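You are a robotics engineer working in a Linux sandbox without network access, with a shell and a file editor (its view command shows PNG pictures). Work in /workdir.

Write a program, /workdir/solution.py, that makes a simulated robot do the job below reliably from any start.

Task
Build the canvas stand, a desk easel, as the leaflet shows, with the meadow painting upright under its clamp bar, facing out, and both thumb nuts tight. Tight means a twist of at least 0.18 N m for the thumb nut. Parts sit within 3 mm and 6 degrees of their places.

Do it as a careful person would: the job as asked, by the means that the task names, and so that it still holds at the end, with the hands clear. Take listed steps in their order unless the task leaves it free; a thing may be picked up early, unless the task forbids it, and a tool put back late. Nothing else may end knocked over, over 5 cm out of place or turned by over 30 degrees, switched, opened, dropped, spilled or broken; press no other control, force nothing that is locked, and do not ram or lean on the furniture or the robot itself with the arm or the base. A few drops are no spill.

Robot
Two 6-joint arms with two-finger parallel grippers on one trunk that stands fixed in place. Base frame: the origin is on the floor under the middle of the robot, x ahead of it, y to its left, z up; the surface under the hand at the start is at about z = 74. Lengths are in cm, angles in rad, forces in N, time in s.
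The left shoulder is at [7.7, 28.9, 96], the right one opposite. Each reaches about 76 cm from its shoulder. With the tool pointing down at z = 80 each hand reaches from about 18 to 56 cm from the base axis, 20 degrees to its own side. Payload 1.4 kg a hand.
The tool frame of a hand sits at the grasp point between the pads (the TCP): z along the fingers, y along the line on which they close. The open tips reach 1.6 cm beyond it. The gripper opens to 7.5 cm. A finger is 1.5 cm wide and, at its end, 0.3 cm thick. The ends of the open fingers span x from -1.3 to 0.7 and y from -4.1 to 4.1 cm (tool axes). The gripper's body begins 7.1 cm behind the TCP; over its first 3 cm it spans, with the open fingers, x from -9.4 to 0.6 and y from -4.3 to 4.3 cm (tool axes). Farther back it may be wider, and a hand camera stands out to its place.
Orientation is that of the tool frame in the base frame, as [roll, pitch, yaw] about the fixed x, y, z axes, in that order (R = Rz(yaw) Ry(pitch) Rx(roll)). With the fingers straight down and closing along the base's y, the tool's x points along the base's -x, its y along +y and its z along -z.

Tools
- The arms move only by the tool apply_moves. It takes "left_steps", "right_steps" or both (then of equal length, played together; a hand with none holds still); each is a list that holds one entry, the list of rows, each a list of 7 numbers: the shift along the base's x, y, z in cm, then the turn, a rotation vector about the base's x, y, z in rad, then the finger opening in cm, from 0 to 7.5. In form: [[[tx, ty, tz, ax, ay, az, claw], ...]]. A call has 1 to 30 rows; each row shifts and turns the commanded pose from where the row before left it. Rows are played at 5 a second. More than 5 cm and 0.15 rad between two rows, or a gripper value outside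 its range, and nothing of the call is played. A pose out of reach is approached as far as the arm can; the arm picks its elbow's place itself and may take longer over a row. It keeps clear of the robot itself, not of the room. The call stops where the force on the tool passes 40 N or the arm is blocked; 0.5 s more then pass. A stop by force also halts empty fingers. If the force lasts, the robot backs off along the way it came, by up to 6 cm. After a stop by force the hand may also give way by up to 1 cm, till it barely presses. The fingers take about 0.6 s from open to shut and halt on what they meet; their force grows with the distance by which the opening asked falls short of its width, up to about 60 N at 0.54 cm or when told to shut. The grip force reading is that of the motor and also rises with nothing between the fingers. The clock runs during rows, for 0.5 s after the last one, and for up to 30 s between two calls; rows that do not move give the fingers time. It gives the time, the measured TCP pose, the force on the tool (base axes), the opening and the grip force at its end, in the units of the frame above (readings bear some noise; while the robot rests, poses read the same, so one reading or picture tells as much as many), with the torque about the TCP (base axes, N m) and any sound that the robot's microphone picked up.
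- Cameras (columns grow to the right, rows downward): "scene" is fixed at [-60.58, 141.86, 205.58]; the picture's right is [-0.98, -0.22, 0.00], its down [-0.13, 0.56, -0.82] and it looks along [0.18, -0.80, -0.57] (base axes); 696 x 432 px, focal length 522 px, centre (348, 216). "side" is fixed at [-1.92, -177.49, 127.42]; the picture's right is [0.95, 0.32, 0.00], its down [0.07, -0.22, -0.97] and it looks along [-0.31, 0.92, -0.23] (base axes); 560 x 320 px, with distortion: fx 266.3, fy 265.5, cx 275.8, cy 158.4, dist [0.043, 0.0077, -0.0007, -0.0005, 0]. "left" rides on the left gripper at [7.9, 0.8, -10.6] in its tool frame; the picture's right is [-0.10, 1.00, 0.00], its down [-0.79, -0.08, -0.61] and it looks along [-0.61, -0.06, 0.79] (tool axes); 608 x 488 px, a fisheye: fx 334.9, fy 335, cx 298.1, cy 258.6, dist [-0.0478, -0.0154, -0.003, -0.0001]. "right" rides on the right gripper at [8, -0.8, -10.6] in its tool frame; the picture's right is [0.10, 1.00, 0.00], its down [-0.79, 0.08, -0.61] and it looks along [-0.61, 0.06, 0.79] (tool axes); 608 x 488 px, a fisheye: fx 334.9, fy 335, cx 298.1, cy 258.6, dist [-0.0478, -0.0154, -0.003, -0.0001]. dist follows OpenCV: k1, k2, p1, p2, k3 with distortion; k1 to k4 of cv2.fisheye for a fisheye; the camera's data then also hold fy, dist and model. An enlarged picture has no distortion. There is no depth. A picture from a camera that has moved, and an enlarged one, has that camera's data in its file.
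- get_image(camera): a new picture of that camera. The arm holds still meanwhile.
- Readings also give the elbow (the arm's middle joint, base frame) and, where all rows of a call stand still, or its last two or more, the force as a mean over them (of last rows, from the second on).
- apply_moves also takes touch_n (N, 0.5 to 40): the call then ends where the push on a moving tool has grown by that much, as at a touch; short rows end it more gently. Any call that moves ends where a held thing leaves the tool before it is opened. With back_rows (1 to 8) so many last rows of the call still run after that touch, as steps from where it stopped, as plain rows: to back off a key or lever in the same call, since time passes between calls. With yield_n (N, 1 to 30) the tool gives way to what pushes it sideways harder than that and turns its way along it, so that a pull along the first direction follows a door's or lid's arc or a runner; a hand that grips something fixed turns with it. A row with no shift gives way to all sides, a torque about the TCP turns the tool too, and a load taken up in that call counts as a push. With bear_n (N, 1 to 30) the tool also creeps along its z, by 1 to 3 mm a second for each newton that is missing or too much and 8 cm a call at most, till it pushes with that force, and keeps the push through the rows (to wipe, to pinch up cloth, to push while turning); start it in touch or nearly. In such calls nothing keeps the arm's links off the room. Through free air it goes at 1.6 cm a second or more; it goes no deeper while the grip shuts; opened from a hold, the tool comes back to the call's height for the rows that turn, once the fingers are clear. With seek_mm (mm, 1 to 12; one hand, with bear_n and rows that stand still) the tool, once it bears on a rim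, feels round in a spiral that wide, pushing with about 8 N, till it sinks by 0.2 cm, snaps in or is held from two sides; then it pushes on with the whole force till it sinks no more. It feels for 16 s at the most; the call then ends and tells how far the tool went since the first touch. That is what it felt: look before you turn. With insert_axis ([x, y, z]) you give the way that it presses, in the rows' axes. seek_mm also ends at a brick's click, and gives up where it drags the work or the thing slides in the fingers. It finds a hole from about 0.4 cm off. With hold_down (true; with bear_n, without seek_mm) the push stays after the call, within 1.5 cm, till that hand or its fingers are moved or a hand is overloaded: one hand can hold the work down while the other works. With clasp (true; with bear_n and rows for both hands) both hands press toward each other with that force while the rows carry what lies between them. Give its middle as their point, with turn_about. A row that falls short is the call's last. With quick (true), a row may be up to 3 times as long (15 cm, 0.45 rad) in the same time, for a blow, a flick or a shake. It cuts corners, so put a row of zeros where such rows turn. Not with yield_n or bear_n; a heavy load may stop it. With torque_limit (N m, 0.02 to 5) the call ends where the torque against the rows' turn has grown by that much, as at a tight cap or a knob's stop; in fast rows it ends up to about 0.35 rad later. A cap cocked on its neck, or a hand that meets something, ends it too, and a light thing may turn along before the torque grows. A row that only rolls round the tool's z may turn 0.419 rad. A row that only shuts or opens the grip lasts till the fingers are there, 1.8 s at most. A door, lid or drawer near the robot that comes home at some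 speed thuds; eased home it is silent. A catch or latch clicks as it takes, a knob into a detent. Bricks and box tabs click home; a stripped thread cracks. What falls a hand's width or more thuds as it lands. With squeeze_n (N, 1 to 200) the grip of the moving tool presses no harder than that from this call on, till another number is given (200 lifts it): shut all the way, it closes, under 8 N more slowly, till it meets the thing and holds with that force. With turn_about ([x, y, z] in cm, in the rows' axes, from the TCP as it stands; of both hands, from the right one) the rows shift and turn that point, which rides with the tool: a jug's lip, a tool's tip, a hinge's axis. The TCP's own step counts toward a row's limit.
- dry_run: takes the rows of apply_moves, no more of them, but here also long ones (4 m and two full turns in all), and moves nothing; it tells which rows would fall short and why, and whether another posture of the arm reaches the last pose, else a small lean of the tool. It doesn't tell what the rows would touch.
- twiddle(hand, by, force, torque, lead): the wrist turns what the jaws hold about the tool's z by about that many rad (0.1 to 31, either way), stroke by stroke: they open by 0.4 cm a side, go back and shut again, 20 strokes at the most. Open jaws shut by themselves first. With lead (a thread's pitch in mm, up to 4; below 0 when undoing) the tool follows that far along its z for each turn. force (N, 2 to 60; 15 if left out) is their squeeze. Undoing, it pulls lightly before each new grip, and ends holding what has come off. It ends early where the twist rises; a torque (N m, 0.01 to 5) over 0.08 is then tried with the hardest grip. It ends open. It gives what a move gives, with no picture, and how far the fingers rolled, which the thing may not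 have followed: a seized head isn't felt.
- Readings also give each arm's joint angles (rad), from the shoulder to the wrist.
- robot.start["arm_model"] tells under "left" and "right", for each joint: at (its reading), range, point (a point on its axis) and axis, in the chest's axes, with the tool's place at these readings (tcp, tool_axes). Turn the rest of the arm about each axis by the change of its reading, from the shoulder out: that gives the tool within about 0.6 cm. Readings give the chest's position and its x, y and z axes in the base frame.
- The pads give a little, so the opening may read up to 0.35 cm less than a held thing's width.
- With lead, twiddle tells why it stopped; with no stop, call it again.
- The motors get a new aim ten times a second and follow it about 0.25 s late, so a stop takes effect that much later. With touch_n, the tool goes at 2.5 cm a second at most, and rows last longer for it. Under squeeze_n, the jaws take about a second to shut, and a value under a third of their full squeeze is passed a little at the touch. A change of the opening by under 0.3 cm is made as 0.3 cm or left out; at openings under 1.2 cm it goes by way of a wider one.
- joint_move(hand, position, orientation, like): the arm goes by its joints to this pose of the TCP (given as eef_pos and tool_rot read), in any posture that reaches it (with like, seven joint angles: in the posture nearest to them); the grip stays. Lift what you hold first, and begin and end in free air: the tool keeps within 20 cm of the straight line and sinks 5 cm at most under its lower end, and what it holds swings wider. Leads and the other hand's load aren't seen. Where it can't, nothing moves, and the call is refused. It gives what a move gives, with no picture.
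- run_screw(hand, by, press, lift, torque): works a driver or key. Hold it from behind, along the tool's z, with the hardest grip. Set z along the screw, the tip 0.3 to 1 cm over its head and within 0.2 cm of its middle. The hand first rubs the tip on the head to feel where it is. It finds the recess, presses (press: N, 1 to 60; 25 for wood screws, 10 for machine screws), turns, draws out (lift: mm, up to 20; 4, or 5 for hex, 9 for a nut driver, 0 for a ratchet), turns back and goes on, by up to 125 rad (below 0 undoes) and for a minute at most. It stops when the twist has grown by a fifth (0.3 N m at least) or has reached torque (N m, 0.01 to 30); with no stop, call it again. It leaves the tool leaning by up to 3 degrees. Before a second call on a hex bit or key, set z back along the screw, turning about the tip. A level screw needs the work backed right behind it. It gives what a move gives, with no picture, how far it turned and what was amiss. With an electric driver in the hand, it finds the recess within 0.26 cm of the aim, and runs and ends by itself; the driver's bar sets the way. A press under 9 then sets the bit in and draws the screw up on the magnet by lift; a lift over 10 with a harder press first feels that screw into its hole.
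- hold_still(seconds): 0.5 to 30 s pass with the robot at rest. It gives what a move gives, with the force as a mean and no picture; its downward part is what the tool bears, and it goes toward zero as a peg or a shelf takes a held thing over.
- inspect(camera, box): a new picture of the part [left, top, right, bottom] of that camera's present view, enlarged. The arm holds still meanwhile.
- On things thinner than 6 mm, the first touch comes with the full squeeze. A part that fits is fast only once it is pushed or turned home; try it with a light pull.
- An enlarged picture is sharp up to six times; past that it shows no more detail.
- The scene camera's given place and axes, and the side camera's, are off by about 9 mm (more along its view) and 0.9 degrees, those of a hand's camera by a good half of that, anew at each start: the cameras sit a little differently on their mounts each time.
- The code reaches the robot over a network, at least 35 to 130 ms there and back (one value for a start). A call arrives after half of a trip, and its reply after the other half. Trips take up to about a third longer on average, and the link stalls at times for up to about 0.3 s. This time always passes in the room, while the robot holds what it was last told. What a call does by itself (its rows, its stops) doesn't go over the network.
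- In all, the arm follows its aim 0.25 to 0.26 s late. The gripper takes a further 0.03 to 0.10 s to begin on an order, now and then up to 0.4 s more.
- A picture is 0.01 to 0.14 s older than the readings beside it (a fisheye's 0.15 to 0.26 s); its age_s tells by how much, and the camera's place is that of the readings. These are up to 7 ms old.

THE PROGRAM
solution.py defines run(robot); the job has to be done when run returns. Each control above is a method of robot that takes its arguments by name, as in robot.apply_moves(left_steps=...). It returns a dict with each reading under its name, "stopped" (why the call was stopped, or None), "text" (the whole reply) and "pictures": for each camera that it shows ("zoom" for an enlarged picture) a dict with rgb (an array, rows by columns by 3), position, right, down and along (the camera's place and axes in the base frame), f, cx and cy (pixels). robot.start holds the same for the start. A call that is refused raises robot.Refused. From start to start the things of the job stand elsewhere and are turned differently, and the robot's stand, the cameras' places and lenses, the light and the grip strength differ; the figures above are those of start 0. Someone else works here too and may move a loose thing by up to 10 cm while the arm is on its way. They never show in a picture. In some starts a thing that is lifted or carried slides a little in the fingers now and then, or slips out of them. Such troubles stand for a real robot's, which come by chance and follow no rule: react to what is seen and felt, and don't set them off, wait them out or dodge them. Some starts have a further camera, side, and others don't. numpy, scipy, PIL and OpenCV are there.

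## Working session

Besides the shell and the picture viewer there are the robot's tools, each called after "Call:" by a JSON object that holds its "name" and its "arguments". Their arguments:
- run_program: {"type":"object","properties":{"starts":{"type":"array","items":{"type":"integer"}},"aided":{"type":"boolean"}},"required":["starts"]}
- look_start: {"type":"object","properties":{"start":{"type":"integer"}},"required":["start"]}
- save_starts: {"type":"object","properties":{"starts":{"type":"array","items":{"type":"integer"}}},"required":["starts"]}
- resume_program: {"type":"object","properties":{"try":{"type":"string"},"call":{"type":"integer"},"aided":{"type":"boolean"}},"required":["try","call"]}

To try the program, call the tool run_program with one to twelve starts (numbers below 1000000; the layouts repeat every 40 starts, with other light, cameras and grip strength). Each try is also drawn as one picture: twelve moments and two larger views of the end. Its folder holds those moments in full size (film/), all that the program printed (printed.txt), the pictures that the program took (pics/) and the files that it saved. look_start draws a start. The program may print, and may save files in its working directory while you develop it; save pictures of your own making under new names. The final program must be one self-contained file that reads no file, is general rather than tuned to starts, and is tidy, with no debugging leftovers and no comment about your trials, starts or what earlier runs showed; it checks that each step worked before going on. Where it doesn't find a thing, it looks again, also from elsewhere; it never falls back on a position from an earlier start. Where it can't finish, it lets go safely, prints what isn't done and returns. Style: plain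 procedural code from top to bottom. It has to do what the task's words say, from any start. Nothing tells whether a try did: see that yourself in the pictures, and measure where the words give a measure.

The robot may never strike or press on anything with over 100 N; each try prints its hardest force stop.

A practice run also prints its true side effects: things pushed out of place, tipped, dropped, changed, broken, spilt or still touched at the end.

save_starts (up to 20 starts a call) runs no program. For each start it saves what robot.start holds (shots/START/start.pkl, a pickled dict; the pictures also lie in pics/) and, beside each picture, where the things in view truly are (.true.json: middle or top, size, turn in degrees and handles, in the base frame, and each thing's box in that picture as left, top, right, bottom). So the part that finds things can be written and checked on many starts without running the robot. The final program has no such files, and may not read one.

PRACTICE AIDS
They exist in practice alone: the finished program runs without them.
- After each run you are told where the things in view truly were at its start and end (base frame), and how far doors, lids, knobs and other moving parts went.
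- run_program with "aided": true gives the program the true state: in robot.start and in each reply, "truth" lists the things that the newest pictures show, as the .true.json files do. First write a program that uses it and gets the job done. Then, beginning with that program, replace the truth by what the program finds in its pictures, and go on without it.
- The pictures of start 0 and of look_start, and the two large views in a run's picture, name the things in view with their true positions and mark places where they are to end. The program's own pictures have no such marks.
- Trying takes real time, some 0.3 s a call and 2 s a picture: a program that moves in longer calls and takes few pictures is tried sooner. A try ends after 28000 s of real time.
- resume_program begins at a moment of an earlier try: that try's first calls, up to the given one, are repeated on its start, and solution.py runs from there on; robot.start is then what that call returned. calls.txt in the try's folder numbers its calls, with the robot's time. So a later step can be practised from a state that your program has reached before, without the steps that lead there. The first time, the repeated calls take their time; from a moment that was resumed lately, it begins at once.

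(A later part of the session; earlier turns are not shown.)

```bash
cd /workdir; ls; ls src dev runs; wc -l src/*.py; cat dev/build.sh; cat src/1_geometry.py src/2_shapes.py
```

```text
dev
pics
runs
shots
solution.py
src
start0
tmp
dev:
base.py
build.sh
bundle.py
c1.py
c2.py
f1.py
f2.py
kin.py
m1.py
m2.py
m3.py
m4.py
m5.py
m6.py
mont.py
t1.py
t2.py
t3.py
t4.py
tools.py
truth.py
vis0.py

runs:
003_start0
004_start0
005_start0
006_start11
007_start11

src:
1_geometry.py
2_shapes.py
3_arms.py
4_estimate.py
5_vision.py
6_planning.py
7_motion.py
8_steps.py
9_main.py
  125 src/1_geometry.py
  179 src/2_shapes.py
   79 src/3_arms.py
  114 src/4_estimate.py
  338 src/5_vision.py
  124 src/6_planning.py
  122 src/7_motion.py
   40 src/8_steps.py
   17 src/9_main.py
 1138 total
#!/bin/bash
cd /workdir && cat src/[0-9]*.py > tmp/prog.py
"""Build the canvas stand with the meadow painting in it.

The hand cameras find the parts by fitting their shapes to the pictures; the same fits calibrate
both arms.  A small planner picks arms, grasps and paths.  Every step is checked by sight or feel.
Lengths are in cm, angles in rad, forces in N; poses are 4 x 4 matrices and may come in stacks.
"""
from types import SimpleNamespace

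import cv2
import numpy as np
from scipy.spatial.transform import Rotation

PI = np.pi
EYE = np.eye(4)
HANDS = ("left", "right")
OTHER = {"left": "right", "right": "left"}
SIDE = {"left": 1, "right": -1}
TABLE_Z = 74.0

S = SimpleNamespace()  # everything the program knows; filled by begin()


class Trouble(Exception):
    """A step did not work out; the text says what went wrong."""


# ------------------------------------------------------------------------------------ geometry

def length(v):
    return np.sqrt((np.asarray(v) ** 2).sum(-1))


def unit(v):
    return np.asarray(v) / (length(v)[..., None] + 1e-12)


def dot(a, b):
    return (a * b).sum(-1)


def skew(v):
    return np.cross(np.eye(3), np.asarray(v)[..., None, :])


def nudge(step):
    """Pose from six numbers: a rotation vector and a shift."""
    step = np.asarray(step, float)
    angle = length(step[..., :3])[..., None, None]
    K = skew(unit(step[..., :3]))
    T = np.zeros(step.shape[:-1] + (4, 4))
    T[..., :3, :3] = np.eye(3) + np.sin(angle) * K + (1 - np.cos(angle)) * (K @ K)
    T[..., :3, 3] = step[..., 3:]
    T[..., 3, 3] = 1
    return T


def step_of(T):
    """The six numbers that nudge() turns into this pose."""
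    turn = Rotation.from_matrix(T[..., :3, :3].reshape(-1, 3, 3)).as_rotvec()
    return np.concatenate([turn.reshape(T.shape[:-2] + (3,)), T[..., :3, 3]], -1)


def at(x=0.0, y=0.0, z=0.0):
    place = np.stack(np.broadcast_arrays(x, y, z), -1)
    T = np.tile(EYE, place.shape[:-1] + (1, 1))
    T[..., :3, 3] = place
    return T


def turn(axis, angle):
    """Rotation about the x, y or z axis (0, 1 or 2)."""
    i, j = (axis + 1) % 3, (axis + 2) % 3
    T = np.tile(EYE, np.shape(angle) + (1, 1))
    T[..., i, i] = T[..., j, j] = np.cos(angle)
    T[..., j, i] = np.sin(angle)
    T[..., i, j] = -T[..., j, i]
    return T


def inv(T):
    out = np.array(T)
    out[..., :3, :3] = np.swapaxes(T[..., :3, :3], -1, -2)
    out[..., :3, 3] = -(out[..., :3, :3] @ T[..., :3, 3:])[..., 0]
    return out


def rotated(T, vectors):
    return vectors @ np.swapaxes(T[..., :3, :3], -1, -2)


def placed(T, points):
    return rotated(T, points) + T[..., None, :3, 3]


def adjoint(T):
    """Carries a small step from the axes of T to the axes that T is given in."""
    R = T[:3, :3]
    return np.block([[R, np.zeros((3, 3))], [skew(T[:3, 3]) @ R, R]])


def aimed(place, z, x):
    """Pose whose z points along z, with its x as near to x as can be."""
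    place, z, x = np.broadcast_arrays(place, unit(z), x)
    x = unit(x - z * dot(x, z)[..., None])
    T = np.tile(EYE, z.shape[:-1] + (1, 1))
    T[..., :3, :] = np.stack([x, np.cross(z, x), z, place], -1)
    return T


def between(A, B, share):
    """Poses on the straight way from A to B."""
    return A @ nudge(np.multiply.outer(share, step_of(inv(A) @ B)))


def apart(A, B):
    """Distance and angle between poses."""
    step = step_of(inv(A) @ B)
    return length(step[..., 3:]), length(step[..., :3])


def grid(*ranges):
    """Every combination of the values, as one flat array for each range."""
    return [a.ravel() for a in np.meshgrid(*ranges, indexing="ij")]


# ------------------------------------------------------------------------------------ the things

# Colours as (brightness, red over green, green over blue) in logarithms, relative to the table.
COLOURS = {
    "table": ((-0.15, 0.02, 0.03), (0.35, 0.06, 0.08)),
    "wood": ((0.10, 0.22, 0.41), (0.42, 0.065, 0.11)),
    "walnut": ((-0.62, 0.42, 0.33), (0.42, 0.10, 0.14)),
    "green": ((-0.35, -0.22, 0.25), (0.45, 0.08, 0.10)),
    "brass": ((-0.20, 0.26, 0.92), (0.55, 0.10, 0.21)),
    "meadow": ((-0.30, -0.17, 0.76), (0.45, 0.12, 0.23)),
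    "sky": ((0.00, -0.20, -0.15), (0.40, 0.09, 0.09)),
    "paper": ((0.60, 0.04, 0.08), (0.25, 0.06, 0.08)),
    "dark": ((-1.30, 0.00, 0.00), (0.35, 0.10, 0.12)),
}
CLASSES = list(COLOURS) + ["pale", None]
ZERO = np.zeros(3)
X, Y, Z = np.eye(3)


def line(a, b, out, face, other=ZERO, radius=0.0, colour=None, gap=0.9):
    """Samples along an edge: centre, tangent, outward, the two face normals, radius, colour."""
    a, b = np.array(a, float), np.array(b, float)
    count = int(np.clip(length(b - a) / gap + 1, 2, 16))
    rim = min(0.25, 0.25 * length(b - a)) * unit(b - a)
    return [np.r_[p, unit(b - a), out, face, other, radius, CLASSES.index(colour)]
            for p in np.linspace(a + rim, b - rim, count)]


def circle(centre, radius, face, outward, colour, round_off=0.0, count=20):
    """Samples round the outer (outward 1) or the inner (outward -1) rim of a flat face."""
    rows = []
    for a in np.arange(count) * 2 * PI / count:
        ray = np.array([np.cos(a), np.sin(a), 0])
        wall = ray if outward > 0 and not round_off else ZERO
        rows.append(np.r_[centre + radius * ray, np.cross(Z, ray), outward * ray, face, wall, round_off,
                          CLASSES.index(colour)])
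    return rows


def moved(rows, T):
    rows = np.array(rows)
    vectors = rotated(T, rows[:, 3:15].reshape(-1, 3)).reshape(-1, 12)
    return list(np.hstack([placed(T, rows[:, :3]), vectors, rows[:, 15:]]))


def box(T, size, colour, bevel=0.03):
    half, rows = np.array(size) / 2, []
    for k, a, b in zip(*grid(range(3), (-1, 1), (-1, 1))):
        along, face, other = np.eye(3)[k], a * np.eye(3)[k - 1], b * np.eye(3)[k - 2]
        mid = (face + other) * (half - bevel)
        rows += line(mid - along * half, mid + along * half, unit(face + other), face, other, bevel, colour)
    return SimpleNamespace(pose=T, half=half, corner=0.0, rows=moved(rows, T))


def drum(low, high, radius, colour):
    rows = circle(high * Z, radius, Z, 1, colour) + circle(low * Z, radius, -Z, 1, colour)
    if radius < 0.5:
        rows = []
    for face, other in ((X, Y), (Y, -X), (-X, -Y), (-Y, X)):
        rows += line(low * Z, high * Z, unit(face + other), face, other, radius, colour, 0.5)
    half = np.array([radius, radius, (high - low) / 2])
    return SimpleNamespace(pose=at(z=(low + high) / 2), half=half, corner=radius, rows=rows)


def square_hole(T, wide, deep, colour, face=Z):
    rows = []
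    for out, along in ((X, Y), (-X, Y), (Y, X), (-Y, X)):
        half = np.array([wide, deep, 0]) / 2
        rows += line((-out - along) * half, (-out + along) * half, out, face, colour=colour, gap=0.5)
    return moved(rows, T)


def depth_to(poses, half, corner, points):
    """Signed distance of points (..., n, 3) from each of k solids, as (..., k, n)."""
    local = np.abs(placed(inv(poses), points[..., None, :, :])) - half[:, None]
    a, b = local[..., 0] + corner[:, None], local[..., 1] + corner[:, None]
    flat = np.hypot(np.maximum(a, 0), np.maximum(b, 0)) + np.minimum(np.maximum(a, b), 0) - corner[:, None]
    tall = local[..., 2]
    return np.hypot(np.maximum(flat, 0), np.maximum(tall, 0)) + np.minimum(np.maximum(flat, tall), 0)


def shape(solids, marks=(), lies=(EYE,), twins=(EYE,), flip=None):
    """A rigid thing.  lies: the ways it can rest on the table, the usual one first;
    twins: the turns that leave it unchanged; flip: a turn that leaves it looking much the same."""
    form = SimpleNamespace(poses=np.array([s.pose for s in solids]), half=np.array([s.half for s in solids]),
                           corner=np.array([s.corner for s in solids]), twins=np.array(twins), flip=flip)
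    rows = np.array([row for s in solids for row in s.rows])
    tips = rows[:, :3] + rows[:, 15:16] * unit(rows[:, 9:12] + rows[:, 12:15])
    form.skin = tips
    for k in (9, 12):
        beyond = tips + 0.2 * rows[:, k:k + 3] - 0.1 * rows[:, 21 - k:24 - k]
        keep = depth_to(form.poses, form.half, form.corner, beyond).min(0) > 0
        rows, tips = rows[keep], tips[keep]
    rows = np.vstack([rows, *marks])
    form.centre, form.tangent, form.out, form.face, form.other = rows[:, :15].reshape(-1, 5, 3).swapaxes(0, 1)
    form.radius, form.colour = rows[:, 15], rows[:, 16].astype(int)
    form.middle = (form.skin.min(0) + form.skin.max(0)) / 2
    form.reach = length(form.skin - form.middle).max()
    form.lies = []
    for way in lies:
        middle = rotated(way, form.middle)
        form.lies.append(at(-middle[0], -middle[1], TABLE_Z - rotated(way, form.skin)[:, 2].min()) @ way)
    return form


def bar(size, offset, hole, colour, extra=(), **traits):
    """A cross bar; its origin is on the underside, midway between the two holes."""
    marks = []
    for x, (z, face) in ((x, top) for x in (-6, 6) for top in ((size[2], Z), (0, -Z))):
        if len(hole) == 2:
            marks += square_hole(at(x, 0, z), *hole, colour, face)
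        else:
            marks += circle(np.array([x, 0, z]), hole[0] / 2, face, -1, colour, count=10)
    return shape([box(at(0, offset, size[2] / 2), size, colour), *extra], marks, **traits)


LEAN = np.radians(10)
RISE = at(0, 2.7, 6.2) @ turn(0, -LEAN)  # midway between the socket mouths, z along the uprights
RING = at(7.5, -5.68, 2.0)
REST_FLOOR = 0.8  # the painting stands this high in its rest
HALF_TURN = turn(2, PI)
ROLLS = turn(0, np.array([0, PI, PI / 2, -PI / 2]))
ANY_WAY_UP = (EYE, HALF_TURN)
SPINS = turn(2, np.arange(24) * PI / 12)
LEAFLET_SHEET = at(0, -9.5, 0.2) @ turn(0, -0.46)


def finger_outline():
    """The edges of the open fingers that the hand's own camera sees against the table."""
    outer = ((0.54, 0.37, 1.35), (0.56, 0.62, -0.1), (0.58, 0.78, -1.15), (0.6, 1.33, -2.55), (0.63, 2.26, -4.85))
    inner = ((-1.17, 0.07, 1.1), (-1.5, 0.02, 0.45), (-2.85, 0.08, -1.2), (-4.2, 0.18, -2.6))
    rows = []
    for side in (-1, 1):
        for corners, out in ((outer, side * Y), (inner, -side * Y)):
            corners = (np.array(corners) + 3.75 * Y) * (1, side, 1)
            for a, b in zip(corners, corners[1:]):
                rows += line(a, b, out, X, colour="dark", gap=0.3)
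        rows += line((0.52, 3.8 * side, 1.5), (0.52, 4.05 * side, 1.5), Z, X, colour="dark")
    return rows


def all_shapes():
    sockets = [box(RISE @ at(x, 0, -2.3), (3.6, 2.7, 4.6), "wood", 0.08) for x in (-6, 6)]
    mouths = square_hole(RISE @ at(-6), 2.08, 1.28, "wood") + square_hole(RISE @ at(6), 2.08, 1.28, "wood")
    ring = [row for way in (1, -1) for row in circle(RING[:3, 3] + 0.3 * Z, 2.25, Z, way, "brass", 0.25)]
    # A long outward vector marks a soft border: it is judged by its colours and not fitted as an edge.
    scenery = (line((-8, -0.8, 7.3), (8, -0.8, 7.3), 5 * Z, -Y, colour="meadow", gap=1.5)
               + line((-8, -0.8, 13), (3, -0.8, 13), 4 * Z, -Y, colour="sky", gap=1.5)
               + line((-9, -0.8, 1), (-9, -0.8, 6), -1.5 * X, -Y, colour="meadow", gap=0.6)
               + line((9, -0.8, 1), (9, -0.8, 6), 1.5 * X, -Y, colour="meadow", gap=0.6))
    return {
        "base": shape([box(at(z=1), (22, 17, 2), "wood", 0.15), *sockets], mouths + ring, flip=HALF_TURN),
        "upright": shape([box(at(z=6), (2, 1.2, 12), "wood", 0.08), box(at(z=16.35), (1.4, 1.2, 8.7), "wood", 0.08),
                          drum(20.7, 23.1, 0.3, None)], lies=[turn(0, -PI / 2), turn(1, PI / 2)],
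                         twins=(EYE, HALF_TURN), flip=at(z=20.7) @ turn(0, PI)),
        "ledge": bar((20, 5.2, 1.4), -1.3, (2.08, 1.28), "walnut", lies=ROLLS, flip=at(y=-2.6) @ HALF_TURN,
                     extra=[box(at(0, -3.58, 1.75), (20, 0.64, 0.7), "walnut", 0.1)]),
        "back rail": bar((15.6, 2.7, 1.8), 0, (1.48, 1.28), "wood", lies=ROLLS[[0, 2]],
                         twins=(EYE, HALF_TURN)),
        "clamp bar": bar((15.6, 5.1, 2.0), -1.2, (1.48, 1.28), "green", lies=ROLLS, flip=at(y=-2.4) @ HALF_TURN),
        "head rail": bar((15.6, 2.4, 1.2), 0, (0.8,), "walnut", lies=ROLLS[[0, 2]], twins=(EYE, HALF_TURN)),
        "nut": shape([drum(0.4, 1.4, 1.3, "brass"), drum(0, 0.4, 0.8, "brass")],
                     circle(1.4 * Z, 0.33, Z, -1, None, count=8) + circle(ZERO, 0.33, -Z, -1, None, count=8),
                     lies=ROLLS[:3], twins=SPINS),
        "cup": shape([drum(0, 4.2, 1.85, "pale")], circle(4.2 * Z, 1.52, Z, -1, "pale"), lies=ROLLS[:3], twins=SPINS),
        "painting": shape([box(at(z=6.5), (18, 1.6, 13), None, 0.05)], scenery, lies=ROLLS[[0, 3, 2]]),
        "rest": shape([box(at(z=0.4), (12, 6, 0.8), "wood", 0.12)]
                      + [box(at(0, y, 1.8), (11, 1.0, 2), "wood", 0.12) for y in (-1.4, 1.4)]),
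        "fingers": shape([box(at(-4.4, 0, -8.1), (10, 10, 2), None)], finger_outline()),
        "leaflet": shape([box(LEAFLET_SHEET @ at(0, 0.2, 14.7), (42, 0.4, 29.4), "paper")]),
    }


SHAPES = all_shapes()
KINDS = {"leaflet": "leaflet", "base": "base", "painting": "painting", "rest": "rest", "ledge": "ledge",
         "clamp bar": "clamp bar", "upright 1": "upright", "upright 2": "upright", "back rail": "back rail",
         "head rail": "head rail", "cup": "cup", "nut 1": "nut", "nut 2": "nut"}
```

```bash
cd /workdir; cat src/3_arms.py src/4_estimate.py
```

```text
# ------------------------------------------------------------------------------------ the arms

JOINT_AXES = (2, 1, 1, 1, 2, 0)
LINKS = (EYE, at(2, 0, 0), at(0, 0, 26.4) @ turn(1, -PI / 2), at(24.5, 0, 6), at(7.4, 0, 0), EYE)
FLANGE = at(16.63, 0, -4.4) @ turn(1, PI / 2)
UPPER_ARM, FOREARM, ELBOW_BEND = 26.4, np.hypot(24.5, 6), np.arctan2(6, 24.5)
JOINT_LOW = np.array([-2.0, -1.536, 0.035, -1.536, -1.536, -2.059])
JOINT_HIGH = np.array([2.0, 2.059, 3.054, 1.536, 1.536, 2.059])


def arm_frames(root, joints):
    """The frames of the six joints and of the tool."""
    frames, T = [], root
    for k, axis in enumerate(JOINT_AXES):
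        T = T @ LINKS[k] @ turn(axis, joints[..., k])
        frames.append(T)
    return frames + [T @ FLANGE]


def arm_joints(root, T):
    """Joint angles for tool poses, and how far the wrist stays short of a stretched arm."""
    T = inv(root) @ T @ inv(FLANGE)
    wrist = T[..., :3, 3]
    yaw = np.arctan2(wrist[..., 1], wrist[..., 0])
    A = turn(2, -yaw) @ T
    pitch = np.arctan2(-A[..., 2, 0], A[..., 0, 0])
    out = A[..., 0, 3] - 2 - 7.4 * np.cos(pitch)
    up = wrist[..., 2] + 7.4 * np.sin(pitch)
    span = np.hypot(out, up)
    bend = np.arccos(np.clip((span ** 2 - UPPER_ARM ** 2 - FOREARM ** 2) / (2 * UPPER_ARM * FOREARM), -1, 1))
    shoulder = np.arctan2(out, up) - np.arctan2(FOREARM * np.sin(bend), UPPER_ARM + FOREARM * np.cos(bend))
    elbow = bend + ELBOW_BEND
    joints = [yaw, shoulder, elbow, pitch - shoulder - elbow + PI / 2,
              np.arcsin(np.clip(A[..., 1, 0], -1, 1)), np.arctan2(-A[..., 1, 2], A[..., 1, 1])]
    return np.stack(joints, -1), UPPER_ARM + FOREARM - span


def read_joints(reply, hand):
    q, s = reply[hand + "_joint angles"], -SIDE[hand]
    return np.array([s * q[0], q[1], q[3], q[4], s * (PI / 2 - q[5]), s * q[6]])


def read_pose(reply, hand):
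    T = at(*reply[hand + "_eef_pos"])
    T[:3, :3] = Rotation.from_euler("xyz", reply[hand + "_tool_rot"]).as_matrix()
    return T


def hand_balls():
    """Balls (centre, radius, finger side) that fill the gripper, in the tool's axes."""
    balls = []
    for z, back, radius in ((1.42, -1.2, 0.17), (0.6, -1.6, 0.24), (-0.3, -2.2, 0.33), (-1.3, -3.1, 0.45),
                            (-2.5, -4.2, 0.63), (-3.7, -5.4, 0.85), (-5.0, -6.7, 1.1), (-6.2, -8.0, 1.25)):
        for x, side in zip(*grid(np.linspace(back + radius, 0.6 - radius, 3 if z > 0 else 4), (-1, 1))):
            balls.append((x, side * radius, z, radius, side))
    balls += [(x, y, -8.2, 1.3, 0) for x, y in zip(*grid(np.linspace(-8.2, -0.6, 4), np.linspace(-4, 4, 4)))]
    balls += [(-4.4, 0, z, 3.2, 0) for z in (-11.5, -15)]
    balls += [(x, 0, -12, 0.7, 0) for x in (0, 1.5, 3, 4.5, 6)] + [(8.4, 0, -11.3, 1.9, 0)]
    return np.array(balls)


HAND_BALLS = hand_balls()
ARM_BALLS = ((1, 0, 0, 4.5), (1, 0, 7, 3.8), (1, 0, 13, 3.8), (1, 0, 20, 3.8), (2, 0, 0, 4.5), (2, 4, 6, 3.8),
             (2, 9, 6, 3.3), (2, 14, 6, 3.3), (2, 19, 6, 3.3), (3, 0, 0, 4.0), (3, 4, 4, 3.5), (4, 0, 0, 3.3),
             (4, 0, 4.5, 3.3), (4, 0, 8, 3.3))  # joint, x, z, radius
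BALL_RADII = np.r_[HAND_BALLS[:, 3], [ball[3] for ball in ARM_BALLS]]


def gripper_points(opening):
    return HAND_BALLS[:, :3] + np.multiply.outer(np.asarray(opening) / 2, HAND_BALLS[:, 4:] * Y)


def ball_centres(hand, joints, opening):
    """Where the balls of a whole arm are at these true joint angles."""
    frames = arm_frames(true_root(hand), joints)
    links = [placed(frames[k], np.array([[x, 0, z]], float)) for k, x, z, _ in ARM_BALLS]
    return np.concatenate([placed(frames[-1], gripper_points(opening))] + links, -2)


# ------------------------------------------------------------------------------------ what is where
# One Kalman filter holds the errors of both arms and the poses of all things.  An arm has six rows of
# six: joint offsets, errors of its root and its flange, sag under weight, camera mount, passing drift.

ARM_SLOT = {"left": slice(0, 36), "right": slice(36, 72)}
SLOT = {name: slice(72 + 6 * k, 78 + 6 * k) for k, name in enumerate(KINDS)}
STATE = 72 + 6 * len(KINDS)
DRIFT = np.array([0.0015, 0.0015, 0.002, 0.003, 0.003, 0.003])
SAG = np.array([0, 0.5, 0.7, 9, 6, 0]) * 1e-4
ARM_SPREAD = np.r_[[0.04] * 6, [0.015] * 3, [0.4] * 3, [0.01] * 3, [0.15] * 3,
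                   0, 1e-4, 1.5e-4, 5e-4, 5e-4, 8e-4, [0.008] * 3, 0.3, 0.35, 0.6, DRIFT]


def spread(angles, shifts, axes=EYE):
    """Covariance of a pose from its spreads about and along the given axes."""
    A = np.kron(np.eye(2), axes[:3, :3])
    return A @ np.diag(np.r_[np.broadcast_to(angles, 3), np.broadcast_to(shifts, 3)] ** 2) @ A.T


def table_spread(T, angle, shift):
    """Covariance, in its own axes, of a thing that lies on the table."""
    return spread((0.002, 0.002, angle), (shift, shift, 0.02), inv(T))


def note_joints(hand, joints):
    """Take a new joint reading; the drift fades as the arm moves."""
    arm = S.arm[hand]
    change = np.abs(joints - arm.joints).max()
    keep = np.exp(-change / 0.15) * (0.85 if change > 0 else 1)
    drift = np.arange(STATE)[ARM_SLOT[hand]][30:]
    S.x[drift] *= keep
    S.P[drift] *= keep
    S.P[:, drift] *= keep
    S.P[drift, drift] += (1 - keep ** 2) * DRIFT ** 2
    frames = arm_frames(arm.root, joints)
    masses = ((2, frames[2][:3, 3]), (3, frames[3][:3, 3]), (6, (frames[6] @ at(-3, 0, -12))[:3, 3]))
    arm.joints = joints
    arm.lever = np.array([sum(np.cross(place - frames[k][:3, 3], -Z) @ frames[k][:3, axis]
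                              for link, place in masses if link > k) for k, axis in enumerate(JOINT_AXES)])


def true_root(hand):
    return S.arm[hand].root @ nudge(S.x[ARM_SLOT[hand]][6:12])


def true_joints(hand, x=None):
    offsets, _, _, sag, _, drift = (S.x if x is None else x)[ARM_SLOT[hand]].reshape(6, 6)
    return S.arm[hand].joints + offsets + (SAG + sag) * S.arm[hand].lever + drift


def chain(name, x):
    """World pose of a hand or thing in state x, and how it shifts and turns with that state."""
    if name == "table":
        return EYE, np.zeros((6, STATE))
    if name in HANDS:
        errors = x[ARM_SLOT[name]].reshape(6, 6)
        root = S.arm[name].root @ nudge(errors[1])
        frames = arm_frames(root, true_joints(name, x))
        T = frames[-1] @ nudge(errors[2])
        axes = np.stack([adjoint(F)[:, axis] for F, axis in zip(frames, JOINT_AXES)], 1)
        J = np.zeros((6, STATE))
        J[:, ARM_SLOT[name]] = np.hstack([axes, adjoint(root), adjoint(T), axes * S.arm[name].lever,
                                          np.zeros((6, 6)), axes])
        return T, J
    thing = S.things[name]
    T, J = chain(thing.parent, x)
    T = T @ thing.pose @ nudge(x[SLOT[name]])
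    J[:, SLOT[name]] += adjoint(T)
    return T, J


def camera_chain(hand, x):
    T, J = chain(hand, x)
    mount = np.arange(STATE)[ARM_SLOT[hand]][24:30]
    T = T @ S.arm[hand].mount @ nudge(x[mount])
    J[:, mount] += adjoint(T)
    return T, J


def where(name):
    return chain(name, S.x)[0]


def form_of(name):
    return SHAPES[KINDS.get(name, "fingers")]


def middle_of(name):
    return placed(where(name), form_of(name).middle[None])[0]


def put(name, parent, T, covariance):
    """Start the belief about a thing anew: it is at world pose T and moves with its parent."""
    S.things[name] = SimpleNamespace(parent=parent, pose=inv(where(parent)) @ T)
    slot = SLOT[name]
    S.x[slot] = S.P[slot] = S.P[:, slot] = 0
    S.P[slot, slot] = covariance


def loosen(name, covariance):
    S.P[SLOT[name], SLOT[name]] += covariance


def commit(x, P):
    S.x, S.P = x.copy(), (P + P.T) / 2
    for name, thing in S.things.items():
        thing.pose = thing.pose @ nudge(S.x[SLOT[name]])
        S.x[SLOT[name]] = 0


def children(parent):
    return [name for name, thing in S.things.items() if thing.parent == parent]
```

```bash
cd /workdir; cat src/5_vision.py
```

```text
# ------------------------------------------------------------------------------------ pictures

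OPPONENTS = np.array([[0.2, 0.3, 0.1], [1.0, -1.0, 0.0], [0.4, 0.4, -0.8]], np.float32)


def project(lens, points):
    x, y, z = np.moveaxis(points, -1, 0)
    if lens.get("model") == "fisheye":
        off = np.hypot(x, y) + 1e-9
        angle = np.minimum(np.arctan2(off, z), 1.45)
        gain = angle * np.polyval([*lens["dist"][::-1], 1], angle * angle) / off
    else:
        gain = 1 / np.maximum(z, 1e-3)
    return np.stack([lens["f"] * gain * x + lens["cx"], lens.get("fy", lens["f"]) * gain * y + lens["cy"]], -1) - 0.5


def rays(lens, pixels):
    """Directions, in the camera's axes, of the pixels of a fisheye picture."""
    flat = (pixels + 0.5 - (lens["cx"], lens["cy"])) / lens["f"]
    angle = length(flat)
    for _ in range(8):
        angle = np.minimum(length(flat) / np.polyval([*lens["dist"][::-1], 1], angle * angle), 1.45)
    return np.concatenate([np.sin(angle)[..., None] * unit(flat), np.cos(angle)[..., None]], -1)


def sample(image, pixels):
    u, v = np.moveaxis(pixels.astype(np.float32), -1, 0)
    return cv2.remap(image, u, v, cv2.INTER_LINEAR, borderMode=cv2.BORDER_REPLICATE)


def cell(pic, pixels):
    """Row and column of the pixels, held inside the picture."""
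    rows, columns = pic.cover.shape
    return (np.clip(pixels[..., 1] + 0.5, 0, rows - 1).astype(int),
            np.clip(pixels[..., 0] + 0.5, 0, columns - 1).astype(int))


def robot_cover(lens, camera):
    """For each pixel the distance from which on the robot or the picture's border hides things."""
    rows, columns = lens["rgb"].shape[:2]
    cover = np.full((rows, columns), 1e3, np.float32)
    centres = np.vstack([ball_centres(h, true_joints(h), S.arm[h].opening) for h in HANDS])
    centres, radii = placed(inv(camera), centres), np.tile(BALL_RADII, 2) + 0.3
    spots = project(lens, centres)
    sizes = length(project(lens, centres + radii[:, None] * unit(np.cross(centres, Z + 0.01 * X))) - spots)
    for k in np.argsort(-length(centres)):
        if centres[k, 2] > radii[k] and np.abs(spots[k]).max() < 5000:
            cv2.circle(cover, tuple(spots[k].astype(int)), int(min(sizes[k], 3000)),
                       float(length(centres[k]) - radii[k] / 2), -1)
    cv2.rectangle(cover, (0, 0), (columns - 1, rows - 1), 0, 6)
    if lens.get("model") == "fisheye":
        v, u = np.ogrid[:rows, :columns]
        cover[np.hypot(u - lens["cx"], v - lens["cy"]) > 0.95 * lens["f"]] = 0
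    return cover


def table_grey(lens, camera, tones):
    """The commonest colour where the middle of the table must be."""
    x, y = grid(np.arange(38, 62, 0.5), np.arange(-45, 45, 0.5))
    pixels = project(lens, placed(inv(camera), np.stack([x, y, TABLE_Z + 0 * x], -1)))
    pixels = pixels[(np.abs(pixels - (304, 160)) < (270, 150)).all(1)]
    found = sample(tones, pixels[None])[0]
    found = found[found[:, 0] > np.percentile(found[:, 0], 25)][::3]
    alike = length(found[:, None, 1:] - found[None, :, 1:]) < 0.07
    plain = np.exp(-(found[:, 2] / 0.6) ** 2)
    return np.median(found[alike[np.argmax(alike.sum(1) * plain)]], 0)


def prepare(hand, lens):
    """A picture with all that the searches and fits need of it."""
    arm, camera = S.arm[hand], camera_chain(hand, S.x)[0]
    zoom = 1.0 if lens.get("model") == "fisheye" else float(np.clip(lens["f"] / 335, 1, 2.5))
    rgb = lens["rgb"].astype(np.float32)
    logs = np.log(cv2.GaussianBlur(rgb, (0, 0), 1.0 * zoom) + 6)
    tones = np.dstack([logs[..., 1], logs[..., 0] - logs[..., 1], logs[..., 1] - logs[..., 2]])
    if arm.grey is None:
        arm.grey = table_grey(lens, camera, tones)
    tones -= arm.grey
    odds = np.stack([np.exp(-0.5 * (((tones - np.float32(mean)) / np.float32(width)) ** 2).sum(-1))
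                     for mean, width in COLOURS.values()])
    odds /= odds.sum(0) + 0.004
    ridge = tones[..., 0] - cv2.GaussianBlur(tones[..., 0], (0, 0), 5 * zoom)
    pale = np.clip(ridge / 0.12, 0, 1) * (odds[0] + odds[CLASSES.index("paper")])
    balance = np.exp([-arm.grey[1], 0, arm.grey[2]]).astype(np.float32)
    return SimpleNamespace(hand=hand, lens=lens, zoom=zoom, cover=robot_cover(lens, camera),
                           odds=np.concatenate([odds, pale[None], np.full_like(pale, 0.5)[None]]),
                           image=(cv2.GaussianBlur(rgb, (0, 0), 0.6 * zoom) * balance) @ OPPONENTS.T)


def outline(form, T, pick):
    """For poses T in the camera's axes: which edge samples show, whether on the silhouette, and their
    places and outward directions in the thing's axes."""
    view = unit(inv(T)[:, None, :3, 3] - form.centre[pick])
    first, second = dot(view, form.face[pick]) > 0, dot(view, form.other[pick]) > 0
    pose, k = np.nonzero((first != second) | (first & (form.radius[pick] < 0.2) & (len(T) == 1)))
    rim, view, k = (first != second)[pose, k], view[pose, k], pick[k]
    across = unit(np.cross(form.tangent[k], view))
    across *= np.sign(dot(across, form.out[k]) + 1e-9)[:, None]
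    points = form.centre[k] + form.radius[k, None] * np.where(rim[:, None], across, form.out[k])
    return pose, k, rim, points, across


def contrast(pic, form, T, stride=1):
    """How well each pose lays the thing's silhouette on a patch of its colour, and the samples in view."""
    pose, k, rim, points, across = outline(form, T, np.nonzero(form.colour < len(CLASSES) - 1)[0][::stride])
    pose, k, points, across = pose[rim], k[rim], points[rim], across[rim] * length(form.out[k[rim]])[:, None]
    R = T[pose, :3, :3]
    points, across = (R @ points[..., None])[..., 0] + T[pose, :3, 3], (R @ across[..., None])[..., 0]
    inner, outer = cell(pic, project(pic.lens, points - 0.22 * across)), cell(pic, project(pic.lens, points + 0.45 * across))
    shown = (np.minimum(pic.cover[inner], pic.cover[outer]) > length(points)) & (points[:, 2] > 0)
    colour = form.colour[k]
    value = pic.odds[(colour, *inner)] * (1 - pic.odds[(colour, *outer)]) * (0.6 + 0.4 * pic.odds[(0, *outer)])
    count = np.bincount(pose, shown, len(T))
    return np.bincount(pose, value * shown, len(T)) / (count + 0.3 * (np.bincount(pose, None, len(T)) - count) + 1), count


def scenery(x):
    """All solids of the known things, in the world."""
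    names = list(S.things)
    return (np.concatenate([chain(n, x)[0] @ form_of(n).poses for n in names]),
            np.concatenate([form_of(n).half - 0.3 * form_of(n).corner[:, None] * (1, 1, 0) for n in names]))


def hidden(solids, eye, points):
    """Which points lie behind a solid, seen from the eye."""
    poses, half = inv(solids[0]), np.maximum(solids[1][:, None] - 0.06, 0.01)
    start = placed(poses, eye[None])
    way = placed(poses, points) - start + 1e-9
    near, far = (-half - start) / way, (half - start) / way
    enter, leave = np.minimum(near, far).max(-1), np.maximum(near, far).min(-1)
    return ((enter < leave) & (enter < 1) & (leave > 0)).any(0)


def find_edges(pic, name, x, span, solids):
    """Look across each visible edge sample for the edge in the picture, up to span pixels off."""
    form, T, camera = form_of(name), chain(name, x)[0], camera_chain(pic.hand, x)[0]
    pick = np.nonzero((length(form.out) < 1.1) & ((name in KINDS) | (form.colour < len(CLASSES) - 1)))[0]
    _, k, rim, points, across = outline(form, (inv(camera) @ T)[None], pick)
    seen = placed(inv(camera) @ T, points)
    pixels = project(pic.lens, seen)
    shown = seen[:, 2] > 1
    if name in KINDS:
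        shown &= pic.cover[cell(pic, pixels)] > length(seen)
        shown[shown] = ~hidden(solids, camera[:3, 3], placed(T, (points + 0.05 * across)[shown]))
    if shown.sum() < 6:
        return None
    k, rim, points, across, seen, pixels = (a[shown] for a in (k, rim, points, across, seen, pixels))
    along = unit(project(pic.lens, seen + 0.01 * rotated(inv(camera) @ T, form.tangent[k])) - pixels)
    normal = along[:, ::-1] * (1, -1)
    normal *= np.sign(dot(normal, project(pic.lens, seen + 0.01 * rotated(inv(camera) @ T, across)) - pixels))[:, None]
    offsets = np.arange(-span - 1, span + 1.1, 0.5)
    track = pixels[:, None] + pic.zoom * offsets[:, None] * normal[:, None]
    profile = sum(sample(pic.image, track + pic.zoom * aside * along[:, None]) for aside in (-1.5, 0, 1.5)) / 3
    slope = length(profile[:, 2:] - profile[:, :-2]) / (profile[..., :1].mean(1) + 15)
    colour, reach = form.colour[k, None], 2 * pic.zoom * normal[:, None]
    agree = pic.odds[(colour, *cell(pic, track - reach))] * (1 - 0.7 * pic.odds[(colour, *cell(pic, track + reach))])
    agree = np.where(rim[:, None], agree, 0.3)[:, 2:-2]
    peak = (slope[:, 1:-1] >= slope[:, 2:]) & (slope[:, 1:-1] > slope[:, :-2])
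    score = peak * np.sqrt(slope[:, 1:-1]) * (0.25 + agree) * np.exp(-(offsets[2:-2] / span) ** 2)
    best, each = score.argmax(1), np.arange(len(k))
    before, top, after = (slope[each, best + d] for d in range(3))
    offset = offsets[best + 2] + 0.25 * (before - after) / np.minimum(before - 2 * top + after, -1e-9)
    weight = peak[each, best] * np.clip((top - 0.02) / 0.05, 0, 1) * np.where(rim, 1, 0.4)
    return SimpleNamespace(k=k, rim=rim, points=points, normal=normal, weight=weight, agree=agree[each, best],
                           target=pixels + pic.zoom * offset[:, None] * normal, offset=offset)


def relative_chain(pic, name, x):
    """A thing's pose in the camera's axes, and its step in its own axes for a change of the state."""
    T, J = chain(name, x)
    camera, K = camera_chain(pic.hand, x)
    return inv(camera) @ T, adjoint(inv(T)) @ (J - K)


def edge_information(pic, T, edges, softness, middle):
    """Normal equations of one thing's edge misfits for a step of that thing."""
    pixels = project(pic.lens, placed(T, edges.points))
    slopes = np.stack([dot(project(pic.lens, placed(T, edges.points + 1e-3 * e)) - pixels, edges.normal) / 1e-3
                       for e in np.eye(3)], 1)
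    A, misfit = np.hstack([np.cross(edges.points, slopes), slopes]), dot(edges.target - pixels, edges.normal)
    noise = np.hypot(0.7 * pic.zoom, 0.04 * length(slopes))
    weight = edges.weight / noise ** 2 / (1 + (misfit / (softness * noise)) ** 2) ** 2
    info, pull = A.T @ (A * weight[:, None]), A.T @ (weight * misfit)
    floor = adjoint(at(*middle)) @ spread(0.002, 0.02) @ adjoint(at(*middle)).T
    blunt = np.linalg.inv(np.eye(6) + info @ floor)
    return blunt @ info, blunt @ pull


def fit(pic, names, x, spans=(7, 5, 3, 2, 2)):
    """Adjust the state so that the things' edges lie on the picture's.  Returns the state, its
    covariance, and for each thing in view the share of its silhouette that was found."""
    P, found = S.P, {}
    for span in spans:
        solids = scenery(x) if S.things else None
        found = {name: find_edges(pic, name, x, span, solids) for name in names}
        found = {name: edges for name, edges in found.items() if edges is not None}
        for softness in (0.8 * span, 0.4 * span + 0.7) if found else ():
            H, info, pull = [], np.zeros((6 * len(found),) * 2), []
            for k, (name, edges) in enumerate(found.items()):
                T, J = relative_chain(pic, name, x)
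                info[6 * k:6 * k + 6, 6 * k:6 * k + 6], b = edge_information(pic, T, edges, softness, form_of(name).middle)
                H.append(J)
                pull.append(b)
            H = np.vstack(H)
            gain = S.P @ H.T @ np.linalg.inv(np.eye(len(H)) + info @ H @ S.P @ H.T)
            step = S.x - x + gain @ (np.concatenate(pull) + info @ H @ (x - S.x))
            x = x + step / max(1, np.abs((H @ step).reshape(-1, 6) / (0.1, 0.1, 0.1, 2, 2, 2)).max())
            P = S.P - gain @ info @ H @ S.P
    return x, P, {name: support(edges) for name, edges in found.items()}


def support(edges):
    good = (np.abs(edges.offset) < 1.3) * edges.weight * np.clip(edges.agree / 0.15, 0, 1)
    return good[edges.rim].sum() / (edges.rim.sum() + 2)


def explore(pic, names, P, x):
    """Random search, within the covariance P, for the state that best lays the things on their colours."""
    values, axes = np.linalg.eigh(P)
    root = (axes * np.sqrt(np.maximum(values, 0))).T
    chains = [(form_of(name), *relative_chain(pic, name, x)) for name in names]
    elite = np.zeros((1, STATE))
    for scale in (1.3, 0.6, 0.3, 0.15, 0.07):
        trials = elite[S.random.integers(len(elite), size=700)] + scale * S.random.normal(size=(700, STATE)) @ root
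        trials = np.vstack([elite, trials])
        score = 0
        for form, T, J in chains:
            poses = nudge(trials @ (adjoint(T) @ J).T) @ T if len(names) > 1 else T @ nudge(trials @ J.T)
            score = score + contrast(pic, form, poses, 3 if len(names) > 1 else 1)[0] * np.sqrt(form.reach)
        elite = trials[np.argsort(-score)[:int(2 + 10 * scale)]]
    return x + elite[0]


def doubt(pic, name, P):
    """By how many pixels the thing may be off in the picture."""
    T, J = relative_chain(pic, name, S.x)
    form = form_of(name)
    points = form.skin[::7]
    G = np.concatenate([-skew(points), np.tile(np.eye(3), (len(points), 1, 1))], -1) @ J
    return 335 * np.mean(np.sqrt(dot(G @ P, G).sum(-1)) / length(placed(T, points)))


def in_view(pic, name):
    return find_edges(pic, name, S.x, 2, scenery(S.x)) is not None


def absorb(pic):
    """Bring the belief in line with a picture.  Returns the support of each thing that should show."""
    names, x = [name for name in S.things if in_view(pic, name)], S.x
    resting = [name for name in names if S.things[name].parent not in HANDS]
    if resting and np.median([doubt(pic, name, S.P) for name in resting]) > 6 and len(resting) > 2:
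        x = explore(pic, resting, S.P, x)
    for name in names:
        own = np.zeros_like(S.P)
        own[SLOT[name], SLOT[name]] = S.P[SLOT[name], SLOT[name]]
        if min(doubt(pic, name, own), doubt(pic, name, S.P)) > 4:
            x = explore(pic, [name], own if len(resting) > 2 or name not in resting else S.P, x)
    x, P, shares = fit(pic, names, x)
    good = [name for name in shares if shares[name] > 0.45]
    if len(good) < len(shares):
        for name in set(names) - set(good):
            x[SLOT[name]] = 0
        x, P, _ = fit(pic, good, x, (3, 2)) if good else (S.x, S.P, None)
    commit(x, P)
    return shares


def claimed(pic, names):
    """Mask of the pixels that these things fill."""
    mask, camera = np.zeros(pic.cover.shape, np.uint8), inv(camera_chain(pic.hand, S.x)[0])
    for name in names:
        form = form_of(name)
        for T, half in zip(camera @ where(name) @ form.poses, form.half):
            cuts = [np.linspace(-h, h, int(h / 4) + 2) for h in half + 0.1]
            for a, b, c in zip(*grid(*(range(len(cut) - 1) for cut in cuts))):
                corners = placed(T, np.stack(grid(cuts[0][a:a + 2], cuts[1][b:b + 2], cuts[2][c:c + 2]), -1))
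                if corners[:, 2].min() > 1:
                    cv2.fillConvexPoly(mask, cv2.convexHull(project(pic.lens, corners).astype(np.int32)), 1)
    return mask > 0


def likeliest(pic, name, ways):
    """Score and pose on the table that best suit a thing which may lie anywhere in the picture."""
    form, camera = form_of(name), camera_chain(pic.hand, S.x)[0]
    colour = np.bincount(form.colour[form.colour < len(CLASSES) - 1]).argmax()
    taken = claimed(pic, set(S.things) - {name})
    pixels = np.argwhere((pic.odds[colour] > 0.5) & (pic.cover > 100) & ~taken)[:, ::-1]
    if len(pixels) < 10:
        return 0, None
    count = min(30000, 40 * len(pixels))
    sight = rotated(camera, rays(pic.lens, pixels[S.random.integers(len(pixels), size=count)].astype(float)))
    yaw = S.random.uniform(-PI, PI, count)
    poses = turn(2, yaw / 5 - PI / 2 if name == "leaflet" else yaw) @ np.array(form.lies)[S.random.choice(ways, count)]
    poses[:, 2, 3] += REST_FLOOR * (name == "painting" and len(ways) == 1)
    anchors = (form.centre - 0.25 * form.out)[form.colour == colour]
    anchors = anchors[S.random.integers(len(anchors), size=(2, count))]
    anchors = anchors[0] + (anchors[1] - anchors[0]) * S.random.uniform(0, name not in ("cup", "painting"), (count, 1))
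    anchors = placed(poses, anchors[:, None])[:, 0]
    spots = camera[:3, 3] + sight * ((anchors[:, 2] - camera[2, 3]) / np.minimum(sight[:, 2], -1e-3))[:, None] - anchors
    poses = (at(spots[:, 0], spots[:, 1]) @ poses)[(np.abs(spots[:, :2] - (55, 0)) < (40, 70)).all(1)]
    for keep, stride, jitter in ((150, 3, 0), (40, 2, 0.08), (20, 2, 0.04), (10, 1, 0.02), (1, 1, 0.01)):
        if not len(poses):
            return 0, None
        if jitter:
            poses = np.repeat(poses, 1500 // len(poses), 0)
            dx, dy, yaw = jitter * S.random.normal(size=(3, len(poses))) * (np.arange(len(poses)) % 10 > 0)
            middles = at(*placed(poses, form.middle[None])[:, 0].T)
            poses = middles @ at(dx * (2 + form.reach), dy * (2 + form.reach)) @ turn(2, yaw) @ inv(middles) @ poses
        score = contrast(pic, form, inv(camera) @ poses, stride)[0]
        score *= ~taken[cell(pic, project(pic.lens, placed(inv(camera) @ poses, form.middle[None])[:, 0]))]
        order = np.argsort(-score)[:keep]
        poses, score = poses[order], score[order]
    return score[0], poses[0]


def settle(pic, name, T):
    """Fit a thing on the table, and its look-alike turn, from a rough pose; keep the better if it is good."""
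    form, before, best = form_of(name), (S.x.copy(), S.P.copy(), dict(S.things)), None
    for guess in [T] + ([T @ form.flip] if form.flip is not None else []):
        put(name, "table", guess, table_spread(guess, 0.5, 10))
        x, P, shares = fit(pic, [name], S.x, (9, 7, 5, 3, 3, 2, 2))
        share = shares.get(name, 0)
        if best is None or share > best[0]:
            best = (share, x, P, S.things[name])
    S.x, S.P, S.things = before
    if best[0] > 0.55:
        S.things[name] = best[3]
        commit(*best[1:3])
    return best[0]


def discover(pic, name, any_way=False):
    """Search the whole picture for a thing on the table."""
    score, T = likeliest(pic, name, range(len(form_of(name).lies) if any_way else 1))
    share = settle(pic, name, T) if score > 0.25 else 0
    return score, share
```

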